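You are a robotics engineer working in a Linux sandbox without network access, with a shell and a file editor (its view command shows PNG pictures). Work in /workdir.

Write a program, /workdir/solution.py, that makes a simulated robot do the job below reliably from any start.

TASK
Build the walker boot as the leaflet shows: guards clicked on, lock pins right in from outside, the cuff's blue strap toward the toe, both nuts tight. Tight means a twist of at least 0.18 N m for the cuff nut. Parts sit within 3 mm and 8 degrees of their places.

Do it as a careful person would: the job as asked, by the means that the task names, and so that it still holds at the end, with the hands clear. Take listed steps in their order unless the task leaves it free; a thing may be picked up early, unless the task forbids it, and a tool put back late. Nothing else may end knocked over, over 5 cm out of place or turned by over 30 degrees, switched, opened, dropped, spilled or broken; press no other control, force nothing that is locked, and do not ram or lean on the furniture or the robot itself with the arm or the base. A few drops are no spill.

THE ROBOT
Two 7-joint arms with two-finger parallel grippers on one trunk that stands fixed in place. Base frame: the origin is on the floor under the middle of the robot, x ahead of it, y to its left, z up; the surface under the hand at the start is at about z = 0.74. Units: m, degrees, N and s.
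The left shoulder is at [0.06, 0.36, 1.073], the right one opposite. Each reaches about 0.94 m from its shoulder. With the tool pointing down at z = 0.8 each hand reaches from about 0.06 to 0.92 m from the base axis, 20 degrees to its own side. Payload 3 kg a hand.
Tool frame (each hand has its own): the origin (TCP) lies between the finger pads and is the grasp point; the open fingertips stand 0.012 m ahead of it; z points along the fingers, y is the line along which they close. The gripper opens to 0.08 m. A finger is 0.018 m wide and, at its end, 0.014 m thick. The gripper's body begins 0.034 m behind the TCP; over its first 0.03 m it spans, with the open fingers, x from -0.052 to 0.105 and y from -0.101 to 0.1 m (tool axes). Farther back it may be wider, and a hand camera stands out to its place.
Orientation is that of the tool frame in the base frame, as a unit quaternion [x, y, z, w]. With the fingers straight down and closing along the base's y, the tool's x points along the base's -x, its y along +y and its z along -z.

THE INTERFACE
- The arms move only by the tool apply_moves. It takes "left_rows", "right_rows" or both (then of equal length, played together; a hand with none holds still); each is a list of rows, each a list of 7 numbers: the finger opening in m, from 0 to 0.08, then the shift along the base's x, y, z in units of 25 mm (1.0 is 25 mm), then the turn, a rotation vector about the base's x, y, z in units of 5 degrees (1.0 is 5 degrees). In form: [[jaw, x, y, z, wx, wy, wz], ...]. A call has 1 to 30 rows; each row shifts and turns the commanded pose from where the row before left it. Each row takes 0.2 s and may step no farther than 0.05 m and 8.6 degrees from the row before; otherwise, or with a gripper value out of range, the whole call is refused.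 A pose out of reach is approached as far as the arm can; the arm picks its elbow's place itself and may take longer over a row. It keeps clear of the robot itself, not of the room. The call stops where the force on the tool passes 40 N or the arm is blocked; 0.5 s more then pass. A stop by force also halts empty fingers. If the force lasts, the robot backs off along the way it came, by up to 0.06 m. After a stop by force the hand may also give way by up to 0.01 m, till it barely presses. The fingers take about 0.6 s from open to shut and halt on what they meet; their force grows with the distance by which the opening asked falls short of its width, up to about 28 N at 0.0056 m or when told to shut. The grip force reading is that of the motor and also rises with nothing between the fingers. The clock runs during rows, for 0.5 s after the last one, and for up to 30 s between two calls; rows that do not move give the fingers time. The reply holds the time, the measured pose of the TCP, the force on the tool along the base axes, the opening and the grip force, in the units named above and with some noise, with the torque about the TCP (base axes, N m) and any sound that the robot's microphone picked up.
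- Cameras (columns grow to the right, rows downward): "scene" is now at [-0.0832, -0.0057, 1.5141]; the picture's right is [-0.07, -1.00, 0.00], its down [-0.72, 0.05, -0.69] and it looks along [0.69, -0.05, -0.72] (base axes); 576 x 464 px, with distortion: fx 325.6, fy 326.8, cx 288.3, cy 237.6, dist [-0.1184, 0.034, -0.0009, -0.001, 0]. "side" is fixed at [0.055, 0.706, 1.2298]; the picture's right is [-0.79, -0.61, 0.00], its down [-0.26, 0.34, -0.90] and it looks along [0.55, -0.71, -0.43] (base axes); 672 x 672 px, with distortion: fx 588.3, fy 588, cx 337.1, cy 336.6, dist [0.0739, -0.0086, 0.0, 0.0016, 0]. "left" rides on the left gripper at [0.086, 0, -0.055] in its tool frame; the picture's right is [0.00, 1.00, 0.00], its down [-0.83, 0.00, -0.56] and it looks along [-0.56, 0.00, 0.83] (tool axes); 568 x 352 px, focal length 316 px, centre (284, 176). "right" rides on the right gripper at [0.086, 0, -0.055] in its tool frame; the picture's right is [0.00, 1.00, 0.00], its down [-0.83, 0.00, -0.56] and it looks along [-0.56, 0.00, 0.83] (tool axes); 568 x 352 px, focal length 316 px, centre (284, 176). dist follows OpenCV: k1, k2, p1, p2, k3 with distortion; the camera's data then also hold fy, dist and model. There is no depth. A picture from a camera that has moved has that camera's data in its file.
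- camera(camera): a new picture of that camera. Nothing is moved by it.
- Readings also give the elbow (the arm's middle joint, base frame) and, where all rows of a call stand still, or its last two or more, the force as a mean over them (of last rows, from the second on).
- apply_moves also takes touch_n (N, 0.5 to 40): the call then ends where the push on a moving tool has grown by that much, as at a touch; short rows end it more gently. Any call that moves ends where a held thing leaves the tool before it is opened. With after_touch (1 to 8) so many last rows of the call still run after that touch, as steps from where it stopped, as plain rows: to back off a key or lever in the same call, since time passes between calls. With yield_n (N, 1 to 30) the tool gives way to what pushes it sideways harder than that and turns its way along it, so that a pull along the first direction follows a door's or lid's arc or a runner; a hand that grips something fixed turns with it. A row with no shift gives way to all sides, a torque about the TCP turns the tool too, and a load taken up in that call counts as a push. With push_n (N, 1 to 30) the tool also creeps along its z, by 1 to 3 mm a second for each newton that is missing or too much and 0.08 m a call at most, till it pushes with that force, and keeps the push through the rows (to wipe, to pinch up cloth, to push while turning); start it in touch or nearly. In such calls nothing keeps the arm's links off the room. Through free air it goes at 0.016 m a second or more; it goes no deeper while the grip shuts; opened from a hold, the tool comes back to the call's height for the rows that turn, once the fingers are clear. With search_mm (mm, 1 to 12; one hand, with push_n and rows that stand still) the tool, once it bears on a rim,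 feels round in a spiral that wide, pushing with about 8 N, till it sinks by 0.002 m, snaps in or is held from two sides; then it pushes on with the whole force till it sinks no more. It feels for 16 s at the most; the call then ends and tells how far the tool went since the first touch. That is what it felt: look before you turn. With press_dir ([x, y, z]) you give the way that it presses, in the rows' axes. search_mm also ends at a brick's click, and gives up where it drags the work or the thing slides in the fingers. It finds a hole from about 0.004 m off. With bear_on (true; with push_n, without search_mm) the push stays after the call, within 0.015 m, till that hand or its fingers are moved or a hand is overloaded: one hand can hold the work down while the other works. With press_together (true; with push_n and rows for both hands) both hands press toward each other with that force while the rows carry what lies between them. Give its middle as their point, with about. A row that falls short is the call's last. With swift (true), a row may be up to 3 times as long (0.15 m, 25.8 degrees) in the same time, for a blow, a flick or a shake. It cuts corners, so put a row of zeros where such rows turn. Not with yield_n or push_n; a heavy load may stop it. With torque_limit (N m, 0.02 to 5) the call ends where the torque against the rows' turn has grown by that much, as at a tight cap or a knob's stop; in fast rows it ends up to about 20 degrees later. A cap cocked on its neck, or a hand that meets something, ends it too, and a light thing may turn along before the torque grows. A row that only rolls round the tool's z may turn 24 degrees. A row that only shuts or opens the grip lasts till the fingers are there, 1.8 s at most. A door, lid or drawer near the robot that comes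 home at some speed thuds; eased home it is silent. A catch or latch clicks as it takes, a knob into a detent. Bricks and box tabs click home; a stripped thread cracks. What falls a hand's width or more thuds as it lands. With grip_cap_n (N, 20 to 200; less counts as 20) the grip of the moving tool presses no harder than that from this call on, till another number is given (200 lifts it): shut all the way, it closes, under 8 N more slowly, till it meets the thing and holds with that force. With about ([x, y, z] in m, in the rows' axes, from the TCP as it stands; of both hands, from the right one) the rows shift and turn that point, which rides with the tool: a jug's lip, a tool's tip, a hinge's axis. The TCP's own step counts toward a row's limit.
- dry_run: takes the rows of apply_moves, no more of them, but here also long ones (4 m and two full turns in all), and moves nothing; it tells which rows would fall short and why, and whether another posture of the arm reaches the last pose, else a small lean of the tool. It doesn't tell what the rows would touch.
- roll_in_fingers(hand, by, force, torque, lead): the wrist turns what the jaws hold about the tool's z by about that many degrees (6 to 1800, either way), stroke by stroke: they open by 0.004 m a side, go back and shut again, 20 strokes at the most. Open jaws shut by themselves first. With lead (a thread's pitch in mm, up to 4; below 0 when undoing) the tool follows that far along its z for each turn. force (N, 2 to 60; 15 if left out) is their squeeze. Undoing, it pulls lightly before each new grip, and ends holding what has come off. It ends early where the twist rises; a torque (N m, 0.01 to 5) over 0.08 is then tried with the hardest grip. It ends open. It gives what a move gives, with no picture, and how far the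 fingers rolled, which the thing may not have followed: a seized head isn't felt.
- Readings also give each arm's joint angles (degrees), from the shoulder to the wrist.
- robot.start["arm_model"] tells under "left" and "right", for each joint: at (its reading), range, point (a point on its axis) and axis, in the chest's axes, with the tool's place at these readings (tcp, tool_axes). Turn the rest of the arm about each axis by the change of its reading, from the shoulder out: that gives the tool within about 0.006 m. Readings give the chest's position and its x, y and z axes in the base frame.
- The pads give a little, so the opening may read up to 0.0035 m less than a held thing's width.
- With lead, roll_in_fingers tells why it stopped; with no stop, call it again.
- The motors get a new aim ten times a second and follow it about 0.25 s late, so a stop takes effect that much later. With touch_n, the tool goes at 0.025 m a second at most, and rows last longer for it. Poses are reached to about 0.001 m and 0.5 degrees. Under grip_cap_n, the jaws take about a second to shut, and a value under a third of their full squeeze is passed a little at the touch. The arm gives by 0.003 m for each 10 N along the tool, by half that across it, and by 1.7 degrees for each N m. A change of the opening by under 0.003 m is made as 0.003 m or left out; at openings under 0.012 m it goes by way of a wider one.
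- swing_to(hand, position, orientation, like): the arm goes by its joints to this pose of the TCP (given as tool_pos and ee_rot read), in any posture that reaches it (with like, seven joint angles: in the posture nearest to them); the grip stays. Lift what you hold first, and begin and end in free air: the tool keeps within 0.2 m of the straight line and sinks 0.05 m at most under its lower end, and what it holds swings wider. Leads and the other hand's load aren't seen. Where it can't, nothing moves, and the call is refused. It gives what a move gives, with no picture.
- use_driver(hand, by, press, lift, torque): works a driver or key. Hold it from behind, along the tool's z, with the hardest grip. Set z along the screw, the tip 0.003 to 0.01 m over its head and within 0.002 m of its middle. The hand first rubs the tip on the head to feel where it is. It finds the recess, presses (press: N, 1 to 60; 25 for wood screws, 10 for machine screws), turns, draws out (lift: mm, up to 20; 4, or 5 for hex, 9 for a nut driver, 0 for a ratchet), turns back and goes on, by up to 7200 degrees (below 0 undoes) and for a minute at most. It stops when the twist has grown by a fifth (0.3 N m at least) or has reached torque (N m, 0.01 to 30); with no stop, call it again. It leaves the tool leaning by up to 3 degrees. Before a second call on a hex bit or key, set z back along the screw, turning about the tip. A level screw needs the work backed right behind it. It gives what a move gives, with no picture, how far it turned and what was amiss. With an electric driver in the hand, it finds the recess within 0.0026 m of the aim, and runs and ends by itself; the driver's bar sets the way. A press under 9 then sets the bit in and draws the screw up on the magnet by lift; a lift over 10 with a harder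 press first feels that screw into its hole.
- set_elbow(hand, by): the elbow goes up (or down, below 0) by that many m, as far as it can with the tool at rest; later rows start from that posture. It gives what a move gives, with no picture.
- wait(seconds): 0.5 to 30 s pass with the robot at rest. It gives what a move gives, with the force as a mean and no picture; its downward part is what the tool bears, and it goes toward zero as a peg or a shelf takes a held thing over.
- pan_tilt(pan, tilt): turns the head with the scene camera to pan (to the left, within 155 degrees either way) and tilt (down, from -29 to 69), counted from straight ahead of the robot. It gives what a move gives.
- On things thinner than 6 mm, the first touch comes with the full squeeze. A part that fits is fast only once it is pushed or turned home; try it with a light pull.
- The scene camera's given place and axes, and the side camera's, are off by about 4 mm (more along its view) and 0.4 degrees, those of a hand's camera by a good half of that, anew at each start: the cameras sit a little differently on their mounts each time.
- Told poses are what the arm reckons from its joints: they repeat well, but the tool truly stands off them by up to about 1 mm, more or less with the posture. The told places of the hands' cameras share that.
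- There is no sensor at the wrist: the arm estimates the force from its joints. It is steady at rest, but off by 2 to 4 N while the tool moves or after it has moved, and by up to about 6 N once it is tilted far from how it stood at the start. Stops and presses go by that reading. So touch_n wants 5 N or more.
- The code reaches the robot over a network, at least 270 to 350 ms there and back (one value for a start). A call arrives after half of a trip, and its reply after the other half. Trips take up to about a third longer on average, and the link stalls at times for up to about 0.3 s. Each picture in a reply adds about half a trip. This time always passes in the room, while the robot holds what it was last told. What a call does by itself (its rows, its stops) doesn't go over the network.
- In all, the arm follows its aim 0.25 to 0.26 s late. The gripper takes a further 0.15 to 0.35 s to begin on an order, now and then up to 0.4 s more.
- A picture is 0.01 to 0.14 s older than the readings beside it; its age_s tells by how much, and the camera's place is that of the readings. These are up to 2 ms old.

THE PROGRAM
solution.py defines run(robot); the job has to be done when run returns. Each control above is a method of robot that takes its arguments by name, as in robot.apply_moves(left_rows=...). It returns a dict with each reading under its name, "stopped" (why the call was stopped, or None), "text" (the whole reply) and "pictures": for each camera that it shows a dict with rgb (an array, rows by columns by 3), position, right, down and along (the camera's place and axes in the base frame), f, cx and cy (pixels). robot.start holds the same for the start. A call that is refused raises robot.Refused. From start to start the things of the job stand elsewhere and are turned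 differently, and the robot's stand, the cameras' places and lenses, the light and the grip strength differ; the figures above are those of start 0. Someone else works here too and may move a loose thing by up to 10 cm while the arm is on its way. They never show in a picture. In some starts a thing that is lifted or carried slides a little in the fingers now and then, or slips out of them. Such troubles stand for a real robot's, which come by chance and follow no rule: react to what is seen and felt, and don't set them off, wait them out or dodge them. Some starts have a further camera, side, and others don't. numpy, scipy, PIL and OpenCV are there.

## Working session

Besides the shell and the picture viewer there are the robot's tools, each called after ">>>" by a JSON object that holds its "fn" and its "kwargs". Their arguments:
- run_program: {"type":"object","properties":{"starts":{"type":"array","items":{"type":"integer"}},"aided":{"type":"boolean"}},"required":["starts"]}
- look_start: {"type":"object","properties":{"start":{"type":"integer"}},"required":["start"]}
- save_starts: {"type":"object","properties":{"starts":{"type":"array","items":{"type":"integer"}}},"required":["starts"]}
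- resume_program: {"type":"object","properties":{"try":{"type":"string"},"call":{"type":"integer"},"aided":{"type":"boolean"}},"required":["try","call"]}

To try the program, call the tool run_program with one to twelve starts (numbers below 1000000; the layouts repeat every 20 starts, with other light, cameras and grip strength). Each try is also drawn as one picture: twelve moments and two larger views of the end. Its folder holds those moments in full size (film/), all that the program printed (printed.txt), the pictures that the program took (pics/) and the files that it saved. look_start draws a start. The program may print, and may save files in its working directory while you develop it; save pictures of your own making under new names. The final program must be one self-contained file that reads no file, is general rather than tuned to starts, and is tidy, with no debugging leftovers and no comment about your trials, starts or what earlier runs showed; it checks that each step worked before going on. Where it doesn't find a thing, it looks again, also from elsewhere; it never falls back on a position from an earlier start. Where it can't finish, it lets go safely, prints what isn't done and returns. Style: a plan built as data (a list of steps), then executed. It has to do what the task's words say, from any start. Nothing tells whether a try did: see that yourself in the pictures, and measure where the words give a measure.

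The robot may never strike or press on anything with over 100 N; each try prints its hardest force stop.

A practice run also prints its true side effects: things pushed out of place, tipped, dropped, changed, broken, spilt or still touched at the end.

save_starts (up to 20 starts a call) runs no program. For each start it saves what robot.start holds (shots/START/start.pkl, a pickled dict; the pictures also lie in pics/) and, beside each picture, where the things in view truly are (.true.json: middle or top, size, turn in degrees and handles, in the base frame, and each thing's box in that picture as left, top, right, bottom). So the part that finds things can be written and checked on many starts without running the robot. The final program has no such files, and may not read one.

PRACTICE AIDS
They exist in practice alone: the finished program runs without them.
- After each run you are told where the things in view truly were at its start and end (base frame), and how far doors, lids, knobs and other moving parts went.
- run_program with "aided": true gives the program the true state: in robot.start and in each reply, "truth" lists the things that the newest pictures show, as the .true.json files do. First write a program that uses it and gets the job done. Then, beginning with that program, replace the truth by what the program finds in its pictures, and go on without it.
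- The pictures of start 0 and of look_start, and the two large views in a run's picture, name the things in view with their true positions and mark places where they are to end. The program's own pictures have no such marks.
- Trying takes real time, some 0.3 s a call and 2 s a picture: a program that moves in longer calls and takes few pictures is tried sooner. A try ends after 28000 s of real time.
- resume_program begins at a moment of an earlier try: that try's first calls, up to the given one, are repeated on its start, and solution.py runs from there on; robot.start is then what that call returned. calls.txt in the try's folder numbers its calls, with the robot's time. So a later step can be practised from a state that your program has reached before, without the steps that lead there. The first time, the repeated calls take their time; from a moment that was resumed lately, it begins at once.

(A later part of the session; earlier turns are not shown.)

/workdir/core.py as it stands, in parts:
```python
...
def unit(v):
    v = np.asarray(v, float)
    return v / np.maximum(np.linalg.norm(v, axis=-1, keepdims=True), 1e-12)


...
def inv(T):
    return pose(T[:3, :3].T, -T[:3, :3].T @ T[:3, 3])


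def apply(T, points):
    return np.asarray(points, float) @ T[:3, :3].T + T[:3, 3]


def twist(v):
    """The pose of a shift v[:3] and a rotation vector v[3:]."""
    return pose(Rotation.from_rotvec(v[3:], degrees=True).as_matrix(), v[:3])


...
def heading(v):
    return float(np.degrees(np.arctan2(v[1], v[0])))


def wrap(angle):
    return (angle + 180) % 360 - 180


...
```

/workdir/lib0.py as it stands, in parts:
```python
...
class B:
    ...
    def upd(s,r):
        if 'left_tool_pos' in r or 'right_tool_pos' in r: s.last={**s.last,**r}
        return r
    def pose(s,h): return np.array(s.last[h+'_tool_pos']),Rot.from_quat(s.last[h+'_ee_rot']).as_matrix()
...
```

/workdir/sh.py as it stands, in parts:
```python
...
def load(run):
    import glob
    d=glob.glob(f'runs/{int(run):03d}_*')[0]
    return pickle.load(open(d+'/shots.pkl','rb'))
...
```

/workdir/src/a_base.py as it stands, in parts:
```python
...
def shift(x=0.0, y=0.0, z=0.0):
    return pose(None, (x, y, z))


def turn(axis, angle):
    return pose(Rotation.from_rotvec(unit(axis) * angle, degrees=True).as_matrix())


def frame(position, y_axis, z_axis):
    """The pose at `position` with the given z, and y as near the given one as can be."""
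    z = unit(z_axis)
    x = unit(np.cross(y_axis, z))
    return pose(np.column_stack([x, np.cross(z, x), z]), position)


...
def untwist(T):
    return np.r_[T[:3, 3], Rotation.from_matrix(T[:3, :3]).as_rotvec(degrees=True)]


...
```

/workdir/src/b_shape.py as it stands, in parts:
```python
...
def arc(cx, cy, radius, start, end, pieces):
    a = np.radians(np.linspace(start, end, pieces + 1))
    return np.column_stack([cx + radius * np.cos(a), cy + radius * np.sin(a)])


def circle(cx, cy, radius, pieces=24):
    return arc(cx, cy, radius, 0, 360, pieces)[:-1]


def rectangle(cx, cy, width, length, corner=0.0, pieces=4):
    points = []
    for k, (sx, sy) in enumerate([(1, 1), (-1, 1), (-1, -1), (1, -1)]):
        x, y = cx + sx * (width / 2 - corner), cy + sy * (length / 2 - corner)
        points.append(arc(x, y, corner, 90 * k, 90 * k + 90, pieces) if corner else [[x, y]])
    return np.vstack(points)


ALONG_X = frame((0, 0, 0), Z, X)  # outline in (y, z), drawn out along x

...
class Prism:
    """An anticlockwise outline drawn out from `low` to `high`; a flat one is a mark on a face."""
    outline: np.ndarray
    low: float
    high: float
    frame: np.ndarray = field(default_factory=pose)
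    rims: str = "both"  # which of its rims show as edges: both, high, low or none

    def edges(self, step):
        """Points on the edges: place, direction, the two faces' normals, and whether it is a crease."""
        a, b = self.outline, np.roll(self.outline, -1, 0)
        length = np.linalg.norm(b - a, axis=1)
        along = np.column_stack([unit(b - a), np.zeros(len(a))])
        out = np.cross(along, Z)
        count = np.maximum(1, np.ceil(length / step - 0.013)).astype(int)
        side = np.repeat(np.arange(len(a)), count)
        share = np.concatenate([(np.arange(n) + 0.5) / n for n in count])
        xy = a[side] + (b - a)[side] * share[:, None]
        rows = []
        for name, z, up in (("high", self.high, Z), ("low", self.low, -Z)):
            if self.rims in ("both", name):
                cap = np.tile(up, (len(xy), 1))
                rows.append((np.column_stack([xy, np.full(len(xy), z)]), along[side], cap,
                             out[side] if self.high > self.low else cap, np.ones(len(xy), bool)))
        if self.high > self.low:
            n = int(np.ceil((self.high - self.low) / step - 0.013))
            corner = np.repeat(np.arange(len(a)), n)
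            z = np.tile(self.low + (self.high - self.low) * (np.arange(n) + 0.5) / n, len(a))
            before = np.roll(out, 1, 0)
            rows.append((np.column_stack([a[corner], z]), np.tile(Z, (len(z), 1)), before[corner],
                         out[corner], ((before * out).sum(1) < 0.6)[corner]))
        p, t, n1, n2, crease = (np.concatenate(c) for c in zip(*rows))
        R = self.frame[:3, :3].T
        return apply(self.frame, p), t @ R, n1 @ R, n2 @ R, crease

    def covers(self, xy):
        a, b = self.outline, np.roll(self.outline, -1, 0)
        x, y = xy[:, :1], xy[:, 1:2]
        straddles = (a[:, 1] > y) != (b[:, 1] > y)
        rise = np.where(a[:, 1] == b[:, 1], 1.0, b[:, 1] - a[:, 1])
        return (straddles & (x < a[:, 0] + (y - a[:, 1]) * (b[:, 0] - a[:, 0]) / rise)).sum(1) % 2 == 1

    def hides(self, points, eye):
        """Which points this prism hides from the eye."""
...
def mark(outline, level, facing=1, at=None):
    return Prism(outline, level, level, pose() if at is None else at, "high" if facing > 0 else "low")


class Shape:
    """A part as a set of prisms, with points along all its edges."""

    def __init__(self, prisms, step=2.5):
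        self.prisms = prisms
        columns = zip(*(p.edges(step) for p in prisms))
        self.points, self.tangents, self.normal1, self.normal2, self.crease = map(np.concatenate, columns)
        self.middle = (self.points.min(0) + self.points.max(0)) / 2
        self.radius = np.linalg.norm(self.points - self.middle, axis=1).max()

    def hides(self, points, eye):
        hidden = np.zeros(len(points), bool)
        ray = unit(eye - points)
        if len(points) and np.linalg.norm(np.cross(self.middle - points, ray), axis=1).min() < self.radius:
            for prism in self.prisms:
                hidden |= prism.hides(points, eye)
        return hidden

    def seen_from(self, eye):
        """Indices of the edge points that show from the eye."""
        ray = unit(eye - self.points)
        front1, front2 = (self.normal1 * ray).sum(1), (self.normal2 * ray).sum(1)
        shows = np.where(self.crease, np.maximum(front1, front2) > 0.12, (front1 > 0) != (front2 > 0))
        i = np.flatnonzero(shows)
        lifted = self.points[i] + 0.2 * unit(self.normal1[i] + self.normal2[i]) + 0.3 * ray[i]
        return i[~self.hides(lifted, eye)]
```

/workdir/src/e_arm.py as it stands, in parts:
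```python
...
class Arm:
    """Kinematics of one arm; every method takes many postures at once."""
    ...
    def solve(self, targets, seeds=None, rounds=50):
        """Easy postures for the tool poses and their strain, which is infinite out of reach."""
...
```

```bash
cd /workdir
cat > ex5.py <<'E'
def run(robot):
    b=B(robot); st=robot.start
    chest=frame(np.array(st['chest position'])*1000,*st['chest axes'][1:])
    arms={h:Arm(st['arm_model'][h],chest) for h in('left','right')}
    out=open('o.txt','w')
    def swing(h,T):
        q,c=arms[h].solve([T])
        r=b.upd(robot.swing_to(hand=h,position=list(map(float,T[:3,3]/1000)),orientation=list(map(float,Rot.from_matrix(T[:3,:3]).as_quat())),like=list(map(float,q[0]))))
    for h,T in [('right',frame((550,-80,950),Y,-Z)),('left',shift(550,0,980)@turn(X,-45)@frame((0,0,0),-X,-Z)),('left',frame((600,0,1000),X,-Z))]:
        if h=='left': swing('right',frame((450,-400,1000),Y,-Z))
        for mode in('plain','touch','corr','slow'):
            swing(h,T); cmd=T[:3,3].copy(); want=cmd.copy(); L=[]
            for k in range(7):
                e=b.pose(h)[0]*1000-want; L.append('(%.1f %.1f %.1f)'%tuple(e))
                d=np.array([0,0,-(10 if k==0 else 3.)]); want=want+d
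                if mode=='corr' and k>0: d[:2]-=0.7*e[:2]
                n=4 if mode=='slow' else 1
                b.upd(robot.apply_moves(**{h+'_rows':[[.08,*map(float,d/25/n),0,0,0]]*n},**({'touch_n':8} if mode=='touch' else {})))
            print(h,mode,*L,np.round(untwist(pose(T[:3,:3].T@b.pose(h)[1]))[3:],2),file=out)
E
cat src/a_base.py src/e_arm.py lib0.py ex5.py > solution.py
```

```text
(no output)
```

>>> {"fn": "run_program", "kwargs": {"starts": [14]}}

```text
start 14: the program ran to its end; ended at 117 s after 98 calls; force stops 0; side effects: none; picture: runs/007_start14/film.png
truly, at the start (base frame, m): boot sole middle [0.467, -0.083, 0.773], turned -89.0 degrees; long heel wedge middle [0.36, -0.349, 0.755], turned 98.0 degrees; middle heel wedge middle [0.419, -0.473, 0.755], turned 95.0 degrees; short heel wedge middle [0.398, -0.255, 0.753], turned -90.0 degrees; forefoot cushion middle [0.53, -0.253, 0.753], turned -90.0 degrees; calf cuff middle [0.535, 0.367, 0.77], turned 18.0 degrees; boot upright middle [0.343, 0.325, 0.764], turned -28.0 degrees; lock pin middle [0.35, 0.186, 0.757], turned -87.0 degrees; boot upright middle [0.411, 0.329, 0.764], turned -28.0 degrees; lock pin middle [0.418, 0.189, 0.757], turned -87.0 degrees; toe guard middle [0.581, -0.369, 0.761], turned 128.0 degrees; heel guard middle [0.491, -0.393, 0.768], turned -90.0 degrees; cuff nut middle [0.497, 0.222, 0.757], turned -177.0 degrees; cuff nut middle [0.552, 0.225, 0.757], turned -177.0 degrees; boot leaflet middle [0.764, -0.07, 0.873], turned -83.0 degrees; boot right board middle [0.465, -0.345, 0.744], turned -90.0 degrees
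truly, at the end (base frame, m): boot sole middle [0.467, -0.083, 0.773], turned -89.0 degrees; long heel wedge middle [0.36, -0.349, 0.755], turned 98.0 degrees; middle heel wedge middle [0.419, -0.473, 0.755], turned 95.0 degrees; short heel wedge middle [0.398, -0.255, 0.753], turned -90.0 degrees; forefoot cushion middle [0.53, -0.253, 0.753], turned -90.0 degrees; calf cuff middle [0.535, 0.367, 0.77], turned 18.0 degrees; boot upright middle [0.343, 0.325, 0.764], turned -28.0 degrees; lock pin middle [0.35, 0.186, 0.757], turned -87.0 degrees; boot upright middle [0.411, 0.329, 0.764], turned -28.0 degrees; lock pin middle [0.418, 0.189, 0.757], turned -87.0 degrees; toe guard middle [0.581, -0.369, 0.761], turned 128.0 degrees; heel guard middle [0.491, -0.393, 0.768], turned -90.0 degrees; cuff nut middle [0.497, 0.222, 0.757], turned -177.0 degrees; cuff nut middle [0.552, 0.225, 0.757], turned -177.0 degrees; boot leaflet middle [0.764, -0.07, 0.873], turned -83.0 degrees; boot right board middle [0.465, -0.345, 0.744], turned -90.0 degrees
```

```bash
cd /workdir; cat runs/007*/o.txt
```

```text
right plain (-0.2 0.3 -0.4) (-0.2 0.3 0.0) (-0.3 0.5 0.0) (-0.2 0.3 0.2) (-0.1 0.4 -0.1) (-0.1 0.5 0.2) (-0.2 0.4 0.1) [0. 0. 0.]
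right touch (0.0 -0.5 0.5) (0.0 -0.1 -0.4) (-0.2 -0.2 -0.1) (0.1 0.0 0.1) (0.1 0.1 -0.2) (0.2 -0.1 0.3) (0.3 -0.1 -0.5) [0. 0. 0.]
right corr (0.0 0.0 -0.2) (0.4 0.0 -0.5) (-0.5 0.1 0.0) (0.0 0.0 0.0) (-0.2 -0.1 -0.1) (-0.1 0.1 0.2) (-0.1 0.0 0.0) [0. 0. 0.]
right slow (0.5 -0.3 -0.2) (-0.4 -0.1 0.1) (-0.3 -0.2 -0.5) (-0.3 -0.1 -0.3) (-0.3 0.2 -0.7) (-0.3 0.1 -1.0) (-0.2 0.2 -0.7) [0. 0. 0.]
left plain (0.3 -0.1 -0.4) (0.2 0.3 0.4) (0.2 0.5 -0.3) (0.2 -0.2 0.5) (0.0 -0.2 0.2) (-0.1 0.0 0.0) (0.1 -0.2 0.0) [ 0.19 -0.03  0.17]
left touch (0.3 -0.2 0.3) (0.3 0.1 0.1) (0.2 -0.1 -0.1) (0.4 -0.1 0.4) (0.4 0.3 0.0) (0.3 0.2 -0.2) (0.2 -0.1 -0.1) [-0.12 -0.1  -0.14]
left corr (-0.5 0.5 0.5) (-0.5 0.1 -0.1) (0.6 0.3 -0.4) (-0.6 -0.5 0.4) (0.8 0.3 0.4) (-0.6 -0.7 0.2) (0.1 0.9 -0.2) [-0.12 -0.1  -0.14]
left slow (0.1 -0.2 -0.2) (-0.1 -0.4 -0.2) (0.2 -0.6 -0.1) (-0.1 -0.5 -0.4) (-0.3 -0.4 -0.6) (-0.2 -0.3 -0.4) (-0.2 -0.5 -1.1) [-0.12 -0.1  -0.14]
left plain (-0.1 0.2 0.2) (0.0 -0.0 -0.2) (-0.2 -0.2 -0.6) (-0.1 0.1 0.3) (-0.2 -0.1 0.2) (0.1 -0.4 -0.4) (-0.2 -0.3 0.3) [-0.08 -0.08 -0.16]
left touch (-0.2 -0.3 -0.4) (0.2 0.4 -0.1) (-0.1 0.1 -0.3) (-0.1 -0.1 0.0) (0.0 -0.3 -0.2) (0.1 -0.1 0.2) (0.0 0.1 0.0) [-0.08 -0.08 -0.16]
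left corr (0.2 0.3 -0.3) (0.4 -0.0 0.5) (-0.8 0.1 0.1) (0.5 -0.3 0.1) (0.4 -0.2 0.5) (-0.8 -0.3 0.1) (0.4 0.8 0.1) [-0.08 -0.08 -0.16]
left slow (0.1 0.4 -0.2) (-0.1 -0.1 0.3) (-0.1 0.1 -0.3) (0.1 -0.1 -0.7) (0.0 0.1 -0.5) (-0.2 0.1 -1.0) (0.0 0.2 -1.3) [-0.08 -0.08 -0.16]
```

```bash
cd /workdir
python3 - <<'E'
s=open('src/b_shape.py').read()
s=s.replace('''    high: float
    frame: np.ndarray = field(default_factory=pose)
''','''    high: float
    colour: str = ""
    frame: np.ndarray = field(default_factory=pose)
''')
s=s.replace('''    def covers(self, xy):''','''    def skin(self, step):
        """Points spread over the faces, and their normals."""
        lo, hi = self.outline.min(0), self.outline.max(0)
        axes = [lo[k] + (hi[k] - lo[k]) * spread(hi[k] - lo[k], step) for k in (0, 1)]
        xy = np.stack(np.meshgrid(*axes), -1).reshape(-1, 2)
        xy = xy[self.covers(xy)]
        rim, _, out = self.rim(step)
        layers = [(xy, self.high, np.tile(Z, (len(xy), 1))), (xy, self.low, np.tile(-Z, (len(xy), 1)))]
        layers += [(rim, self.low + (self.high - self.low) * s, out) for s in spread(self.high - self.low, step)]
        points = np.vstack([np.column_stack([p, np.full(len(p), z)]) for p, z, _ in layers])
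        return apply(self.frame, points), np.vstack([n for _, _, n in layers]) @ self.frame[:3, :3].T

    def covers(self, xy):''')
a=s.index('    def edges(self, step):'); b=s.index('        p, t, n1, n2, crease')
s=s[:a]+'''    def rim(self, step):
        """Points along the outline, with its direction and outward normal at each."""
        sides = np.roll(self.outline, -1, 0) - self.outline
        shares = [spread(length, step) for length in np.linalg.norm(sides, axis=1)]
        side = np.repeat(np.arange(len(sides)), [len(s) for s in shares])
        along = np.column_stack([unit(sides[side]), np.zeros(len(side))])
        return self.outline[side] + sides[side] * np.concatenate(shares)[:, None], along, np.cross(along, Z)

    def edges(self, step):
        """Points on the edges: place, direction, the two faces' normals, and whether it is a crease."""
        xy, along, out = self.rim(step)
        rows = []
        for name, z, up in (("high", self.high, Z), ("low", self.low, -Z)):
            if self.rims in ("both", name):
                cap = np.tile(up, (len(xy), 1))
                rows.append((np.column_stack([xy, np.full(len(xy), z)]), along, cap,
                             out if self.high > self.low else cap, np.ones(len(xy), bool)))
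        after = self.rim(np.inf)[2]
        before = np.roll(after, 1, 0)
        for share in spread(self.high - self.low, step) if self.high > self.low else ():
            z = np.full(len(after), self.low + (self.high - self.low) * share)
            rows.append((np.column_stack([self.outline, z]), np.tile(Z, (len(z), 1)), before, after,
                         (before * after).sum(1) < 0.6))
'''+s[b:]
s=s.replace('''ALONG_X =''','''def spread(length, step):
    """Evenly spread shares of a length, at most `step` apart."""
    n = max(1, int(np.ceil(length / step - 0.01)))
    return (np.arange(n) + 0.5) / n


ALONG_X =''')
s=s.replace("which of its rims show as edges: both, high, low or none","which of its rims show as edges: both, high or low")
s=s.replace('''Prism(outline, level, level, pose() if''','''Prism(outline, level, level, "", pose() if''')
s=s.replace('''    """A part as a set of prisms, with points along all its edges."""

    def __init__(self, prisms, step=2.5):''','''    """A thing as a set of prisms, with points along its edges and over its faces."""

    def __init__(self, prisms, step=2.5):''')
s=s.replace('''        self.middle = (''','''        skins = [(*p.skin(2 * step), p.colour) for p in prisms if p.high > p.low]
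        self.skin, self.skin_normal = (np.vstack([s[k] for s in skins]) for k in (0, 1))
        self.skin_colour = np.concatenate([np.full(len(s[0]), s[2]) for s in skins])
        self.cloud = np.vstack([self.points[self.crease], self.skin])
        self.middle = (''')
s=s.replace('''        return i[~self.hides(lifted, eye)]
''','''        return i[~self.hides(lifted, eye)]

    def faces_seen_from(self, eye):
        """Indices of the face points that show from the eye."""
        i = np.flatnonzero((self.skin_normal * unit(eye - self.skin)).sum(1) > 0.3)
        return i[~self.hides(self.skin[i] + 0.3 * self.skin_normal[i], eye)]
''')
open('src/b_shape.py','w').write(s)
E
cat > src/c_models.py <<'E'
# ---------------------------------------------------------------- the parts' shapes

TABLE = 740.0  # height of the table's top
BOARD = 8.0  # thickness of the two boards
BED = 28.0  # height of the sole's top
HEEL_Y, TOE_Y = 90.0, -82.0  # centres of the sole's two round ends
TOWER_X, TOWER_Y, TOWER_TOP, TOWER_WIDTH = 56.0, 78.0, 66.0, 21.4
PIN_Z = 50.0
BAR_LENGTH, STUD_TIP = 160.0, 178.0
SIDES = (-1, 1)


def sole_shape():
    def outline(heel, toe):
        a = np.degrees(np.arcsin((toe - heel) / (HEEL_Y - TOE_Y)))
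        return np.vstack([arc(0, HEEL_Y, heel, a, 180 - a, 16), arc(0, TOE_Y, toe, 180 - a, 360 + a, 16)])

    prisms = [Prism(outline(51.8, 58.0), 6, 27.1, "dark", rims="high"), mark(outline(39.0, 45.1), 28.3)]
    prisms += [Prism(rectangle(0, y, 18, 30, 4, 3), 27.1, 30.6, "grey", rims="high") for y in (94, -49)]
    for s in SIDES:
        x = s * TOWER_X
        prisms += [Prism(rectangle(x, TOWER_Y, TOWER_WIDTH, 47.5), 18.6, TOWER_TOP, "dark"),
                   mark(rectangle(x, TOWER_Y, 8.6, 32.5), TOWER_TOP)]
        prisms += [mark(circle(TOWER_Y, PIN_Z, 3.2, 12), x + f * TOWER_WIDTH / 2, f, ALONG_X) for f in SIDES]
        prisms += [Prism(circle(s * px, py, 2.5, 8), 27.1, 35.5, "grey", rims="high")
                   for px, py in ((31, 124.2), (38.7, -117.3))]
    return Shape(prisms)


def wedge_shape(colour, ramp, lip, keyed):
    body = np.vstack([arc(0, 4.1, 28.05, 0, 180, 16), [[-28.05, ramp], [28.05, ramp]]])
    slope = np.array([[lip, 0], [ramp, 0], [ramp, 10.3], [lip, 1.1]])
    prisms = [Prism(body, 0, 10.3, colour), Prism(slope, -28.05, 28.05, colour, ALONG_X)]
    if keyed:
        prisms.append(Prism(rectangle(0, 0, 17.6, 29.4, 4, 3), 10.3, 13.2, colour, rims="high"))
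    return Shape(prisms)


def guard_shape(outer, cut, height, toward):
    inner = outer - 12.1
    a, b = np.degrees(np.arcsin([cut / outer, cut / inner]))
    band = np.vstack([arc(0, 0, outer, a, 180 - a, 14), arc(0, 0, inner, 180 - b, b, 14)])
    return Shape([Prism(toward * band, 0, height, "grey")])


def upright_shape():
    prisms = [Prism(rectangle(0, 0, 7.8, 31.8), 1.2, BAR_LENGTH, "grey"),
              Prism(circle(0, 0, 2.95, 10), BAR_LENGTH, STUD_TIP - 1.2, "grey", rims="high"),
              Prism(circle(0, 72, 22.9, 32), -6, 6, "grey", ALONG_X)]
    for f in SIDES:
        prisms += [mark(circle(0, 72, 18.1, 32), 8 * f, f, ALONG_X), mark(circle(0, 72, 4.4, 12), 8 * f, f, ALONG_X),
                   mark(circle(0, 22, 3.5, 12), 3.9 * f, f, ALONG_X)]
    return Shape(prisms)


def pin_shape():
    return Shape([Prism(arc(0, 0, 9.6, 22.5, 337.5, 7), -14, -0.8, "red", ALONG_X),
                  Prism(circle(0, 0, 2.9, 10), -0.8, 22, "grey", ALONG_X, "high")], 1.5)


def nut_shape():
    return Shape([Prism(circle(0, 0, 12.5), 7, 18.8, "red"), mark(circle(0, 0, 3.4, 12), 18.8),
                  Prism(circle(0, 0, 6.7, 12), 0, 7, "grey", rims="low"), mark(circle(0, 0, 3.2, 12), 0, -1)], 1.5)


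def cuff_shape():
    def ring(outer, inner, start, end):
        return np.vstack([arc(0, 0, outer, start, end, 22), arc(0, 0, inner, end, start, 22)])

    prisms = [Prism(ring(49.9, 44, -18.8, 198.8), 0, 39.8, "dark"), Prism(ring(49.9, 44, 198.8, 341.2), 0, 31.7, "blue"),
              Prism(ring(44, 42, -14, 194), 2.2, 37.7, "grey")]
    for s in SIDES:
        hole = circle(s * TOWER_X, 0, 4, 12)
        prisms += [Prism(rectangle(s * 56.5, 0, 24.8, 27.8, 3.8, 3), 40, 44.8, "dark"),
                   mark(hole, 44.8), mark(hole, 40, -1)]
    return Shape(prisms)


def board_shape():
    return Shape([Prism(rectangle(0, 0, 268, 270), 0, BOARD, "wood", rims="high")], 5)


E
cat > src/d_vision.py <<'E'
# ---------------------------------------------------------------- seeing

COLOURS = {  # log(red / green), log(blue / green) against the table's white, and how far they may be off
    "grey": (0.0, 0.02, 0.13), "dark": (0.0, 0.02, 0.2), "wood": (0.22, -0.34, 0.16), "blue": (-0.45, 0.48, 0.3),
    "green": (-0.48, -0.5, 0.27), "yellow": (0.17, -0.9, 0.3), "red": (1.1, 0.0, 0.5)}


def sample(image, uv, method=cv2.INTER_LINEAR):
    return cv2.remap(image, uv[..., 0].astype(np.float32), uv[..., 1].astype(np.float32), method)


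def white_of(rgb):
    """The colour of the table in a picture that shows much of it."""
    pixels = cv2.resize(rgb, None, fx=0.25, fy=0.25, interpolation=cv2.INTER_AREA).reshape(-1, 3) + 1.0
    pixels = pixels[pixels.min(1) > np.percentile(pixels.min(1), 50)]
    tint = np.log(pixels[:, [0, 2]] / pixels[:, 1:2])
    crowd = (np.abs(tint[::8, None] - tint[None]).max(2) < 0.02).sum(1)
    return np.median(pixels[np.abs(tint - tint[::8][crowd.argmax()]).max(1) < 0.03], 0)


class View:
    """A picture and its camera; `hand` is the shape and pose of the fingers in front of it."""

    def __init__(self, picture, mount=None, white=None, hand=None):
        rgb, self.f = picture["rgb"], picture["f"]
        self.centre = np.array([picture["cx"], picture["cy"]]) - 0.5
        if "dist" in picture:
            lens = np.array([[self.f, 0, self.centre[0]], [0, picture["fy"], self.centre[1]], [0, 0, 1]])
            rgb = cv2.undistort(rgb, lens, np.array(picture["dist"]), None, lens * [[1] * 3, [1, self.f / picture["fy"], 1], [1] * 3])
        self.pose = frame(np.array(picture["position"]) * 1000, picture["down"], picture["along"])
        if mount is not None:
            self.pose = self.pose @ mount
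        self.white = white_of(rgb) if white is None else white
        self.image = cv2.GaussianBlur(np.sqrt(rgb.astype(np.float32) * 128), (0, 0), 0.55)
        self.size = np.array(rgb.shape[1::-1])
        self.hand = [hand] if hand else []
        self.rgb = rgb
        self._likeness = {}

    def pixels(self, local):
        return self.f * local[..., :2] / np.maximum(local[..., 2:], 1.0) + self.centre

    def shows(self, points, camera, blockers, border=2):
        """Which of these points lie in the picture with nothing in front of them."""
        local = apply(inv(camera), points)
        uv = self.pixels(local)
        ok = (local[:, 2] > 30) & (uv > border).all(1) & (uv < self.size - 1 - border).all(1)
        for shape, T in self.hand + blockers:
            back = inv(T)
            ok[ok] = ~shape.hides(apply(back, points[ok]), apply(back, camera[:3, 3]))
        return ok

    def likeness(self, colour):
        """For each pixel, how well it has that colour, from 0 to 1."""
        if colour not in self._likeness:
            rgb = (cv2.GaussianBlur(self.rgb.astype(np.float32), (0, 0), 0.8) + 6) / (self.white + 6).astype(np.float32)
            a, b, tolerance = COLOURS[colour]
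            off = np.hypot(np.log(rgb[..., 0] / rgb[..., 1]) - a, np.log(rgb[..., 2] / rgb[..., 1]) - b)
            like = np.clip(2 - 1.3 * off / tolerance, 0, 1)
            if colour == "dark":
                like *= np.clip((0.85 - rgb[..., 1]) / 0.2, 0, 1)
            self._likeness[colour] = like.astype(np.float32)
        return self._likeness[colour]

    def edges_near(self, shape, T, camera, blockers, reach):
        """Looks across each visible edge point of a shape for the picture's edge.

        Gives the points, the edge's normal in the picture, the pixel found and a weight (0 for none).
        """
        M = inv(camera) @ T
        i = shape.seen_from(inv(M)[:3, 3])
        i = i[self.shows(apply(T, shape.points[i]), camera, blockers)]
        local = apply(M, shape.points[i])
        uv = self.pixels(local)
        along = self.pixels(local + shape.tangents[i] @ M[:3, :3].T) - uv
        keep = np.linalg.norm(along, axis=1) > 0.2 * self.f / local[:, 2]
        i, uv, along = i[keep], uv[keep], unit(along[keep])
        normal = along[:, ::-1] * [1, -1]
        if not len(i):
            return shape.points[i], normal, uv, np.zeros(0)
        steps = np.arange(-reach - 1, reach + 1.01, 0.5)
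        line = uv[:, None] + normal[:, None] * steps[None, :, None]
        lines = [sample(self.image, line + side * along[:, None], cv2.INTER_CUBIC) for side in (-1.2, 0, 1.2)]
        mean = sum(lines) / 3
        slope = np.linalg.norm(mean[:, 2:] - mean[:, :-2], axis=2)
        skew = np.linalg.norm(lines[2] - lines[0], axis=2)[:, 2:-2] / 2.4
        inside = ((line > 1) & (line < self.size - 2)).all(2)[:, 2:-2]
        top = slope[:, 1:-1]
        peak = (top >= slope[:, :-2]) & (top > slope[:, 2:]) & (top > 2.5) & (skew < 0.5 * top) & inside
        merit = peak * np.sqrt(np.minimum(top, 30)) * np.exp(-0.5 * (steps[2:-2] / (0.8 * reach)) ** 2)
        row, j = np.arange(len(i)), merit.argmax(1)
        a, b, c = slope[row, j], slope[row, j + 1], slope[row, j + 2]
        offset = steps[j + 2] + np.clip(0.25 * (a - c) / np.minimum(a - 2 * b + c, -1e-6), -0.5, 0.5)
        return shape.points[i], normal, uv + normal * offset[:, None], peak[row, j] * np.clip(b / 12, 0, 1)


@dataclass(eq=False)
class Slack:
    """The freedom of a pose in a fit: a shift and a turn about `pivot`, each likely within its sigma."""
    sigma: tuple
    pivot: np.ndarray = field(default_factory=pose)
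    value: np.ndarray = field(default_factory=lambda: np.zeros(6))

    def motion(self):
        return self.pivot @ twist(self.value) @ inv(self.pivot)


@dataclass(eq=False)
class Match:
    """A shape being fitted to pictures; `share` is how much of its visible edges were found."""
    shape: Shape
    guess: np.ndarray
    sigma: tuple
    pivot: np.ndarray = None
    share: float = 0.0
    count: int = 0

    def __post_init__(self):
        middle = shift(*apply(self.guess, self.shape.middle))
        self.slack = Slack(self.sigma, middle if self.pivot is None else self.pivot)

    @property
    def pose(self):
        return self.slack.motion() @ self.guess


def fit(matches, views, blockers=(), reaches=(6, 4, 3, 2, 2), cameras=None):
    """Moves the matches, and the cameras that have a slack, till the shapes' edges lie on the pictures' edges."""
    cameras = cameras or {}
    slacks = list(dict.fromkeys([m.slack for m in matches] + list(cameras.values())))
    columns = {s: slice(6 * k, 6 * k + 6) for k, s in enumerate(slacks)}
    firmness = 1 / np.concatenate([s.sigma for s in slacks]) ** 2
    for reach in reaches:
        slopes, misses, weights, owners = [], [], [], []
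        for view in views:
            camera = view.pose @ cameras[view].motion() if view in cameras else view.pose
            for k, m in enumerate(matches):
                others = list(blockers) + [(o.shape, o.pose) for o in matches if o is not m]
                points, normal, found, weight = view.edges_near(m.shape, m.pose, camera, others, reach)
                world = apply(m.pose, points)
                local = apply(inv(camera), world)
                pull = view.f / local[:, 2:] * np.column_stack([normal, -(normal * local[:, :2]).sum(1) / local[:, 2]])
                J = np.zeros((len(points), len(firmness)))
                pivot = m.slack.pivot
                turned = pull @ camera[:3, :3].T @ pivot[:3, :3]
                arm = apply(inv(pivot), world) - m.slack.value[:3]
                J[:, columns[m.slack]] = np.hstack([turned, np.radians(np.cross(arm, turned))])
                if view in cameras:
                    J[:, columns[cameras[view]]] = -np.hstack([pull, np.radians(np.cross(local, pull))])
                slopes.append(J)
                misses.append(((view.pixels(local) - found) * normal).sum(1))
                weights.append(weight)
                owners.append(np.full(len(points), k))
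        J, miss, weight, owner = np.vstack(slopes), *map(np.concatenate, (misses, weights, owners))
        value, step = np.concatenate([s.value for s in slacks]), np.zeros(len(firmness))
        for width in np.linspace(reach, max(0.7, reach / 3), 6):
            w = weight / (1 + ((miss + J @ step) / width) ** 2) ** 2
            step = -np.linalg.solve(J.T @ (J * w[:, None]) + np.diag(firmness), J.T @ (w * miss) + firmness * value)
        for s in slacks:
            s.value = s.value + step[columns[s]]
    hit = (weight > 0) & (np.abs(miss + J @ step) < 0.9)
    for k, m in enumerate(matches):
        m.count = int((owner == k).sum())
        m.share = float(hit[owner == k].sum() / (m.count + 5))


def colour_share(shape, T, views, blockers=()):
    """How much of a shape's visible faces have their colour in the pictures (the worst colour counts half)."""
    found = {}
    for view in views:
        i = shape.faces_seen_from(apply(inv(T), view.pose[:3, 3]))
        i = i[view.shows(apply(T, shape.skin[i]), view.pose, list(blockers))]
        for colour in set(shape.skin_colour[i]):
            uv = view.pixels(apply(inv(view.pose) @ T, shape.skin[i[shape.skin_colour[i] == colour]]))
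            found.setdefault(colour, []).extend(sample(view.likeness(colour), uv[None])[0])
    if not found:
        return 0.0
    vivid = [np.mean(v) for colour, v in found.items() if colour not in ("grey", "dark") and len(v) > 5]
    overall = np.mean(np.concatenate(list(found.values())))
    return float((overall + min(vivid + [overall])) / 2)


def search(shape, rest, view, area, yaws, keep):
    """The likeliest poses of a shape that lies as `rest` does, anywhere in `area` (x0, x1, y0, y1).

    The picture is redrawn from above at the heights of the shape's edges, and the
    shape's outline and colours are slid over it at each yaw.
    """
    cell = float(np.clip(shape.radius / 28, 1.0, 3.0))
    pad = int(shape.radius / cell) + 2
    xs, ys = (np.arange(lo - pad * cell, hi + pad * cell, cell) for lo, hi in (area[:2], area[2:]))
    rest = shift(*-apply(rest, shape.middle)[:2]) @ rest
    eye = apply(inv(rest), [0, 0, rest[2, 3] + 2000])
    edge = shape.seen_from(eye)
    edge = edge[np.abs(shape.tangents[edge] @ rest[2, :3]) < 0.6]
    edge = edge[np.linspace(0, len(edge) - 1, 90).astype(int)]
    face = shape.faces_seen_from(eye)
    face = face[np.linspace(0, len(face) - 1, 30).astype(int)]
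    points = apply(rest, np.vstack([shape.points[edge], shape.skin[face]]))
    directions = shape.tangents[edge] @ rest[:3, :3].T
    slant = np.degrees(np.arctan2(directions[:, 1], directions[:, 0])) + 90
    top = points[:, 2].max()
    levels = top - np.round((top - points[:, 2]) / 6) * 6
    layers = {}

    def layer(level, kind):
        if level not in layers:
            grid = np.stack([*np.meshgrid(xs, ys, indexing="ij"), np.full((len(xs), len(ys)), level)], -1)
            uv = view.pixels(apply(inv(view.pose), grid))
            image = cv2.GaussianBlur(sample(view.image, uv), (0, 0), 0.7)
            gx, gy = cv2.Sobel(image, -1, 0, 1) / 8, cv2.Sobel(image, -1, 1, 0) / 8
            a, b = (gx * gx - gy * gy).sum(2), 2 * (gx * gy).sum(2)
            size = np.hypot(a, b) + 1e-6
            inside = cv2.erode(((uv > 0) & (uv < view.size - 1)).all(2).astype(np.float32), np.ones((5, 5)))
            strength = inside * size / (size + 16)
            layers[level] = {"uv": uv, "a": a / size, "b": b / size, "strength": strength}
        maps = layers[level]
        if kind not in maps:
            if isinstance(kind, str):
                maps[kind] = sample(view.likeness(kind), maps["uv"]) * np.float32(0.4 / len(face))
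            else:
                twice = np.radians(kind * 30.0)
                agree = np.maximum(0, maps["a"] * float(np.cos(twice)) + maps["b"] * float(np.sin(twice))) ** 2
                near = cv2.dilate(agree * maps["strength"], np.ones((3, 3)))
                maps[kind] = cv2.GaussianBlur(near, (0, 0), 0.8) * np.float32(0.6 / len(edge))
        return maps[kind]

    nx, ny = len(xs) - 2 * pad, len(ys) - 2 * pad
    peaks = []
    for yaw in yaws:
        offsets = pad + np.round(apply(turn(Z, yaw), points)[:, :2] / cell).astype(int)
        kinds = [*(np.round((slant + yaw) / 15).astype(int) % 12), *shape.skin_colour[face]]
        score = np.zeros((nx, ny), np.float32)
        for (i, j), level, kind in zip(offsets, levels, kinds):
            score += layer(level, kind)[i:i + nx, j:j + ny]
        i, j = np.nonzero((score >= cv2.dilate(score, np.ones((9, 9)))) & (score > 0.4))
        peaks += [(score[i[k], j[k]], xs[i[k] + pad], ys[j[k] + pad], yaw) for k in np.argsort(-score[i, j])[:keep]]
    best = []
    for peak in sorted(peaks, reverse=True):
        if len(best) < keep and all(np.hypot(peak[1] - b[1], peak[2] - b[2]) > 8 * cell or abs(wrap(peak[3] - b[3])) > 25
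                                    for b in best):
            best.append(peak)
    return [(float(score), shift(x, y) @ turn(Z, yaw) @ rest) for score, x, y, yaw in best]


E
cat > mkcore.sh <<'E'
cd /workdir; cat src/[a-z]_*.py > core.py
E
sh mkcore.sh
cat > t1.py <<'E'
from core import *
import pickle,json,time,sys
lay=turn(Y,90)
K={'boot sole':(sole_shape(),shift(z=740)),'long heel wedge':(wedge_shape('blue',-36.8,-61.8,1),shift(z=748)),'middle heel wedge':(wedge_shape('green',-27.9,-47,1),shift(z=748)),
'short heel wedge':(wedge_shape('yellow',-23.9,-42,0),shift(z=748)),'forefoot cushion':(Shape([Prism(rectangle(0,0,56.2,92,20.4,6),0,10,'grey')]),shift(z=748)),
'heel guard':(guard_shape(51.9,18,39.9,1),shift(z=748)),'toe guard':(guard_shape(57.9,11.8,25.9,-1),shift(z=748)),'boot upright':(upright_shape(),shift(z=764)@lay),
'lock pin':(pin_shape(),shift(z=757)),'cuff nut':(nut_shape(),shift(z=748)),'calf cuff':(cuff_shape(),shift(z=748)),'boot left board':(board_shape(),shift(z=740))}
res={}
for s in range(20):
    d=pickle.load(open(f'shots/{s}/start.pkl','rb'))
    for cam in('left','right'):
        v=View(d['pictures'][cam]); tr=json.load(open(f'shots/{s}/pics/000_{cam}.true.json'))['things']
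        for n,(sh,rest) in K.items():
            T=[t for t in tr if t['name']==n]
            if not T or not all(b[0]>3 and b[1]>3 and b[2]<565 and b[3]<260 for b in[t['box'] for t in T]): continue
            t0=time.time(); y=v.pose[1,3]
            c=search(sh,rest,v,(280,850,y-350,y+350),[0] if 'nut' in n else np.arange(0,360,6),4); t1=time.time()
            out=[]
            for sc,P in c:
                m=Match(sh,P,(10,10,4,4,4,10)); fit([m],[v],reaches=(4,3,2,2))
                mid=apply(m.pose,sh.middle); e=min(np.linalg.norm(mid[:2]-np.array(t['centre'][:2])*1000) for t in T)
                ye=min(abs(wrap(heading(m.pose[:3,0])-t['yaw'])) for t in T)
                ok=e<9 and (ye<6 or n in('boot upright','cuff nut','boot left board','forefoot cushion'))
                out.append((ok,sc,m.share,colour_share(sh,m.pose,[v])))
            res.setdefault(n,[]).append((s,out,t1-t0))
for n,l in res.items():
    g=np.array([max([o[1:] for o in out if o[0]],default=(0,0,0),key=lambda o:o[1]*o[2]) for s,out,t in l]); b=np.array([max([o[1:] for o in out if not o[0]],default=(0,0,0),key=lambda o:o[1]*o[2]) for s,out,t in l])
    print(n,len(l),'t %.2f'%np.mean([t for _,_,t in l]),'good min',g.min(0).round(2),'med',np.median(g,0).round(2),'bad max',b.max(0).round(2),'prod',(g[:,1]*g[:,2]).min().round(2),(b[:,1]*b[:,2]).max().round(2),[l[i][0] for i in range(len(l)) if g[i,1]*g[i,2]<=b[i,1]*b[i,2]])
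E
time python3 t1.py
```

```text
Traceback (most recent call last):
  File "/workdir/t1.py", line 15, in <module>
    if not T or not all(b[0]>3 and b[1]>3 and b[2]<565 and b[3]<260 for b in[t['box'] for t in T]): continue
                                                                             ~^^^^^^^
KeyError: 'box'

real	0m0.874s
user	0m0.813s
sys	0m0.169s
```

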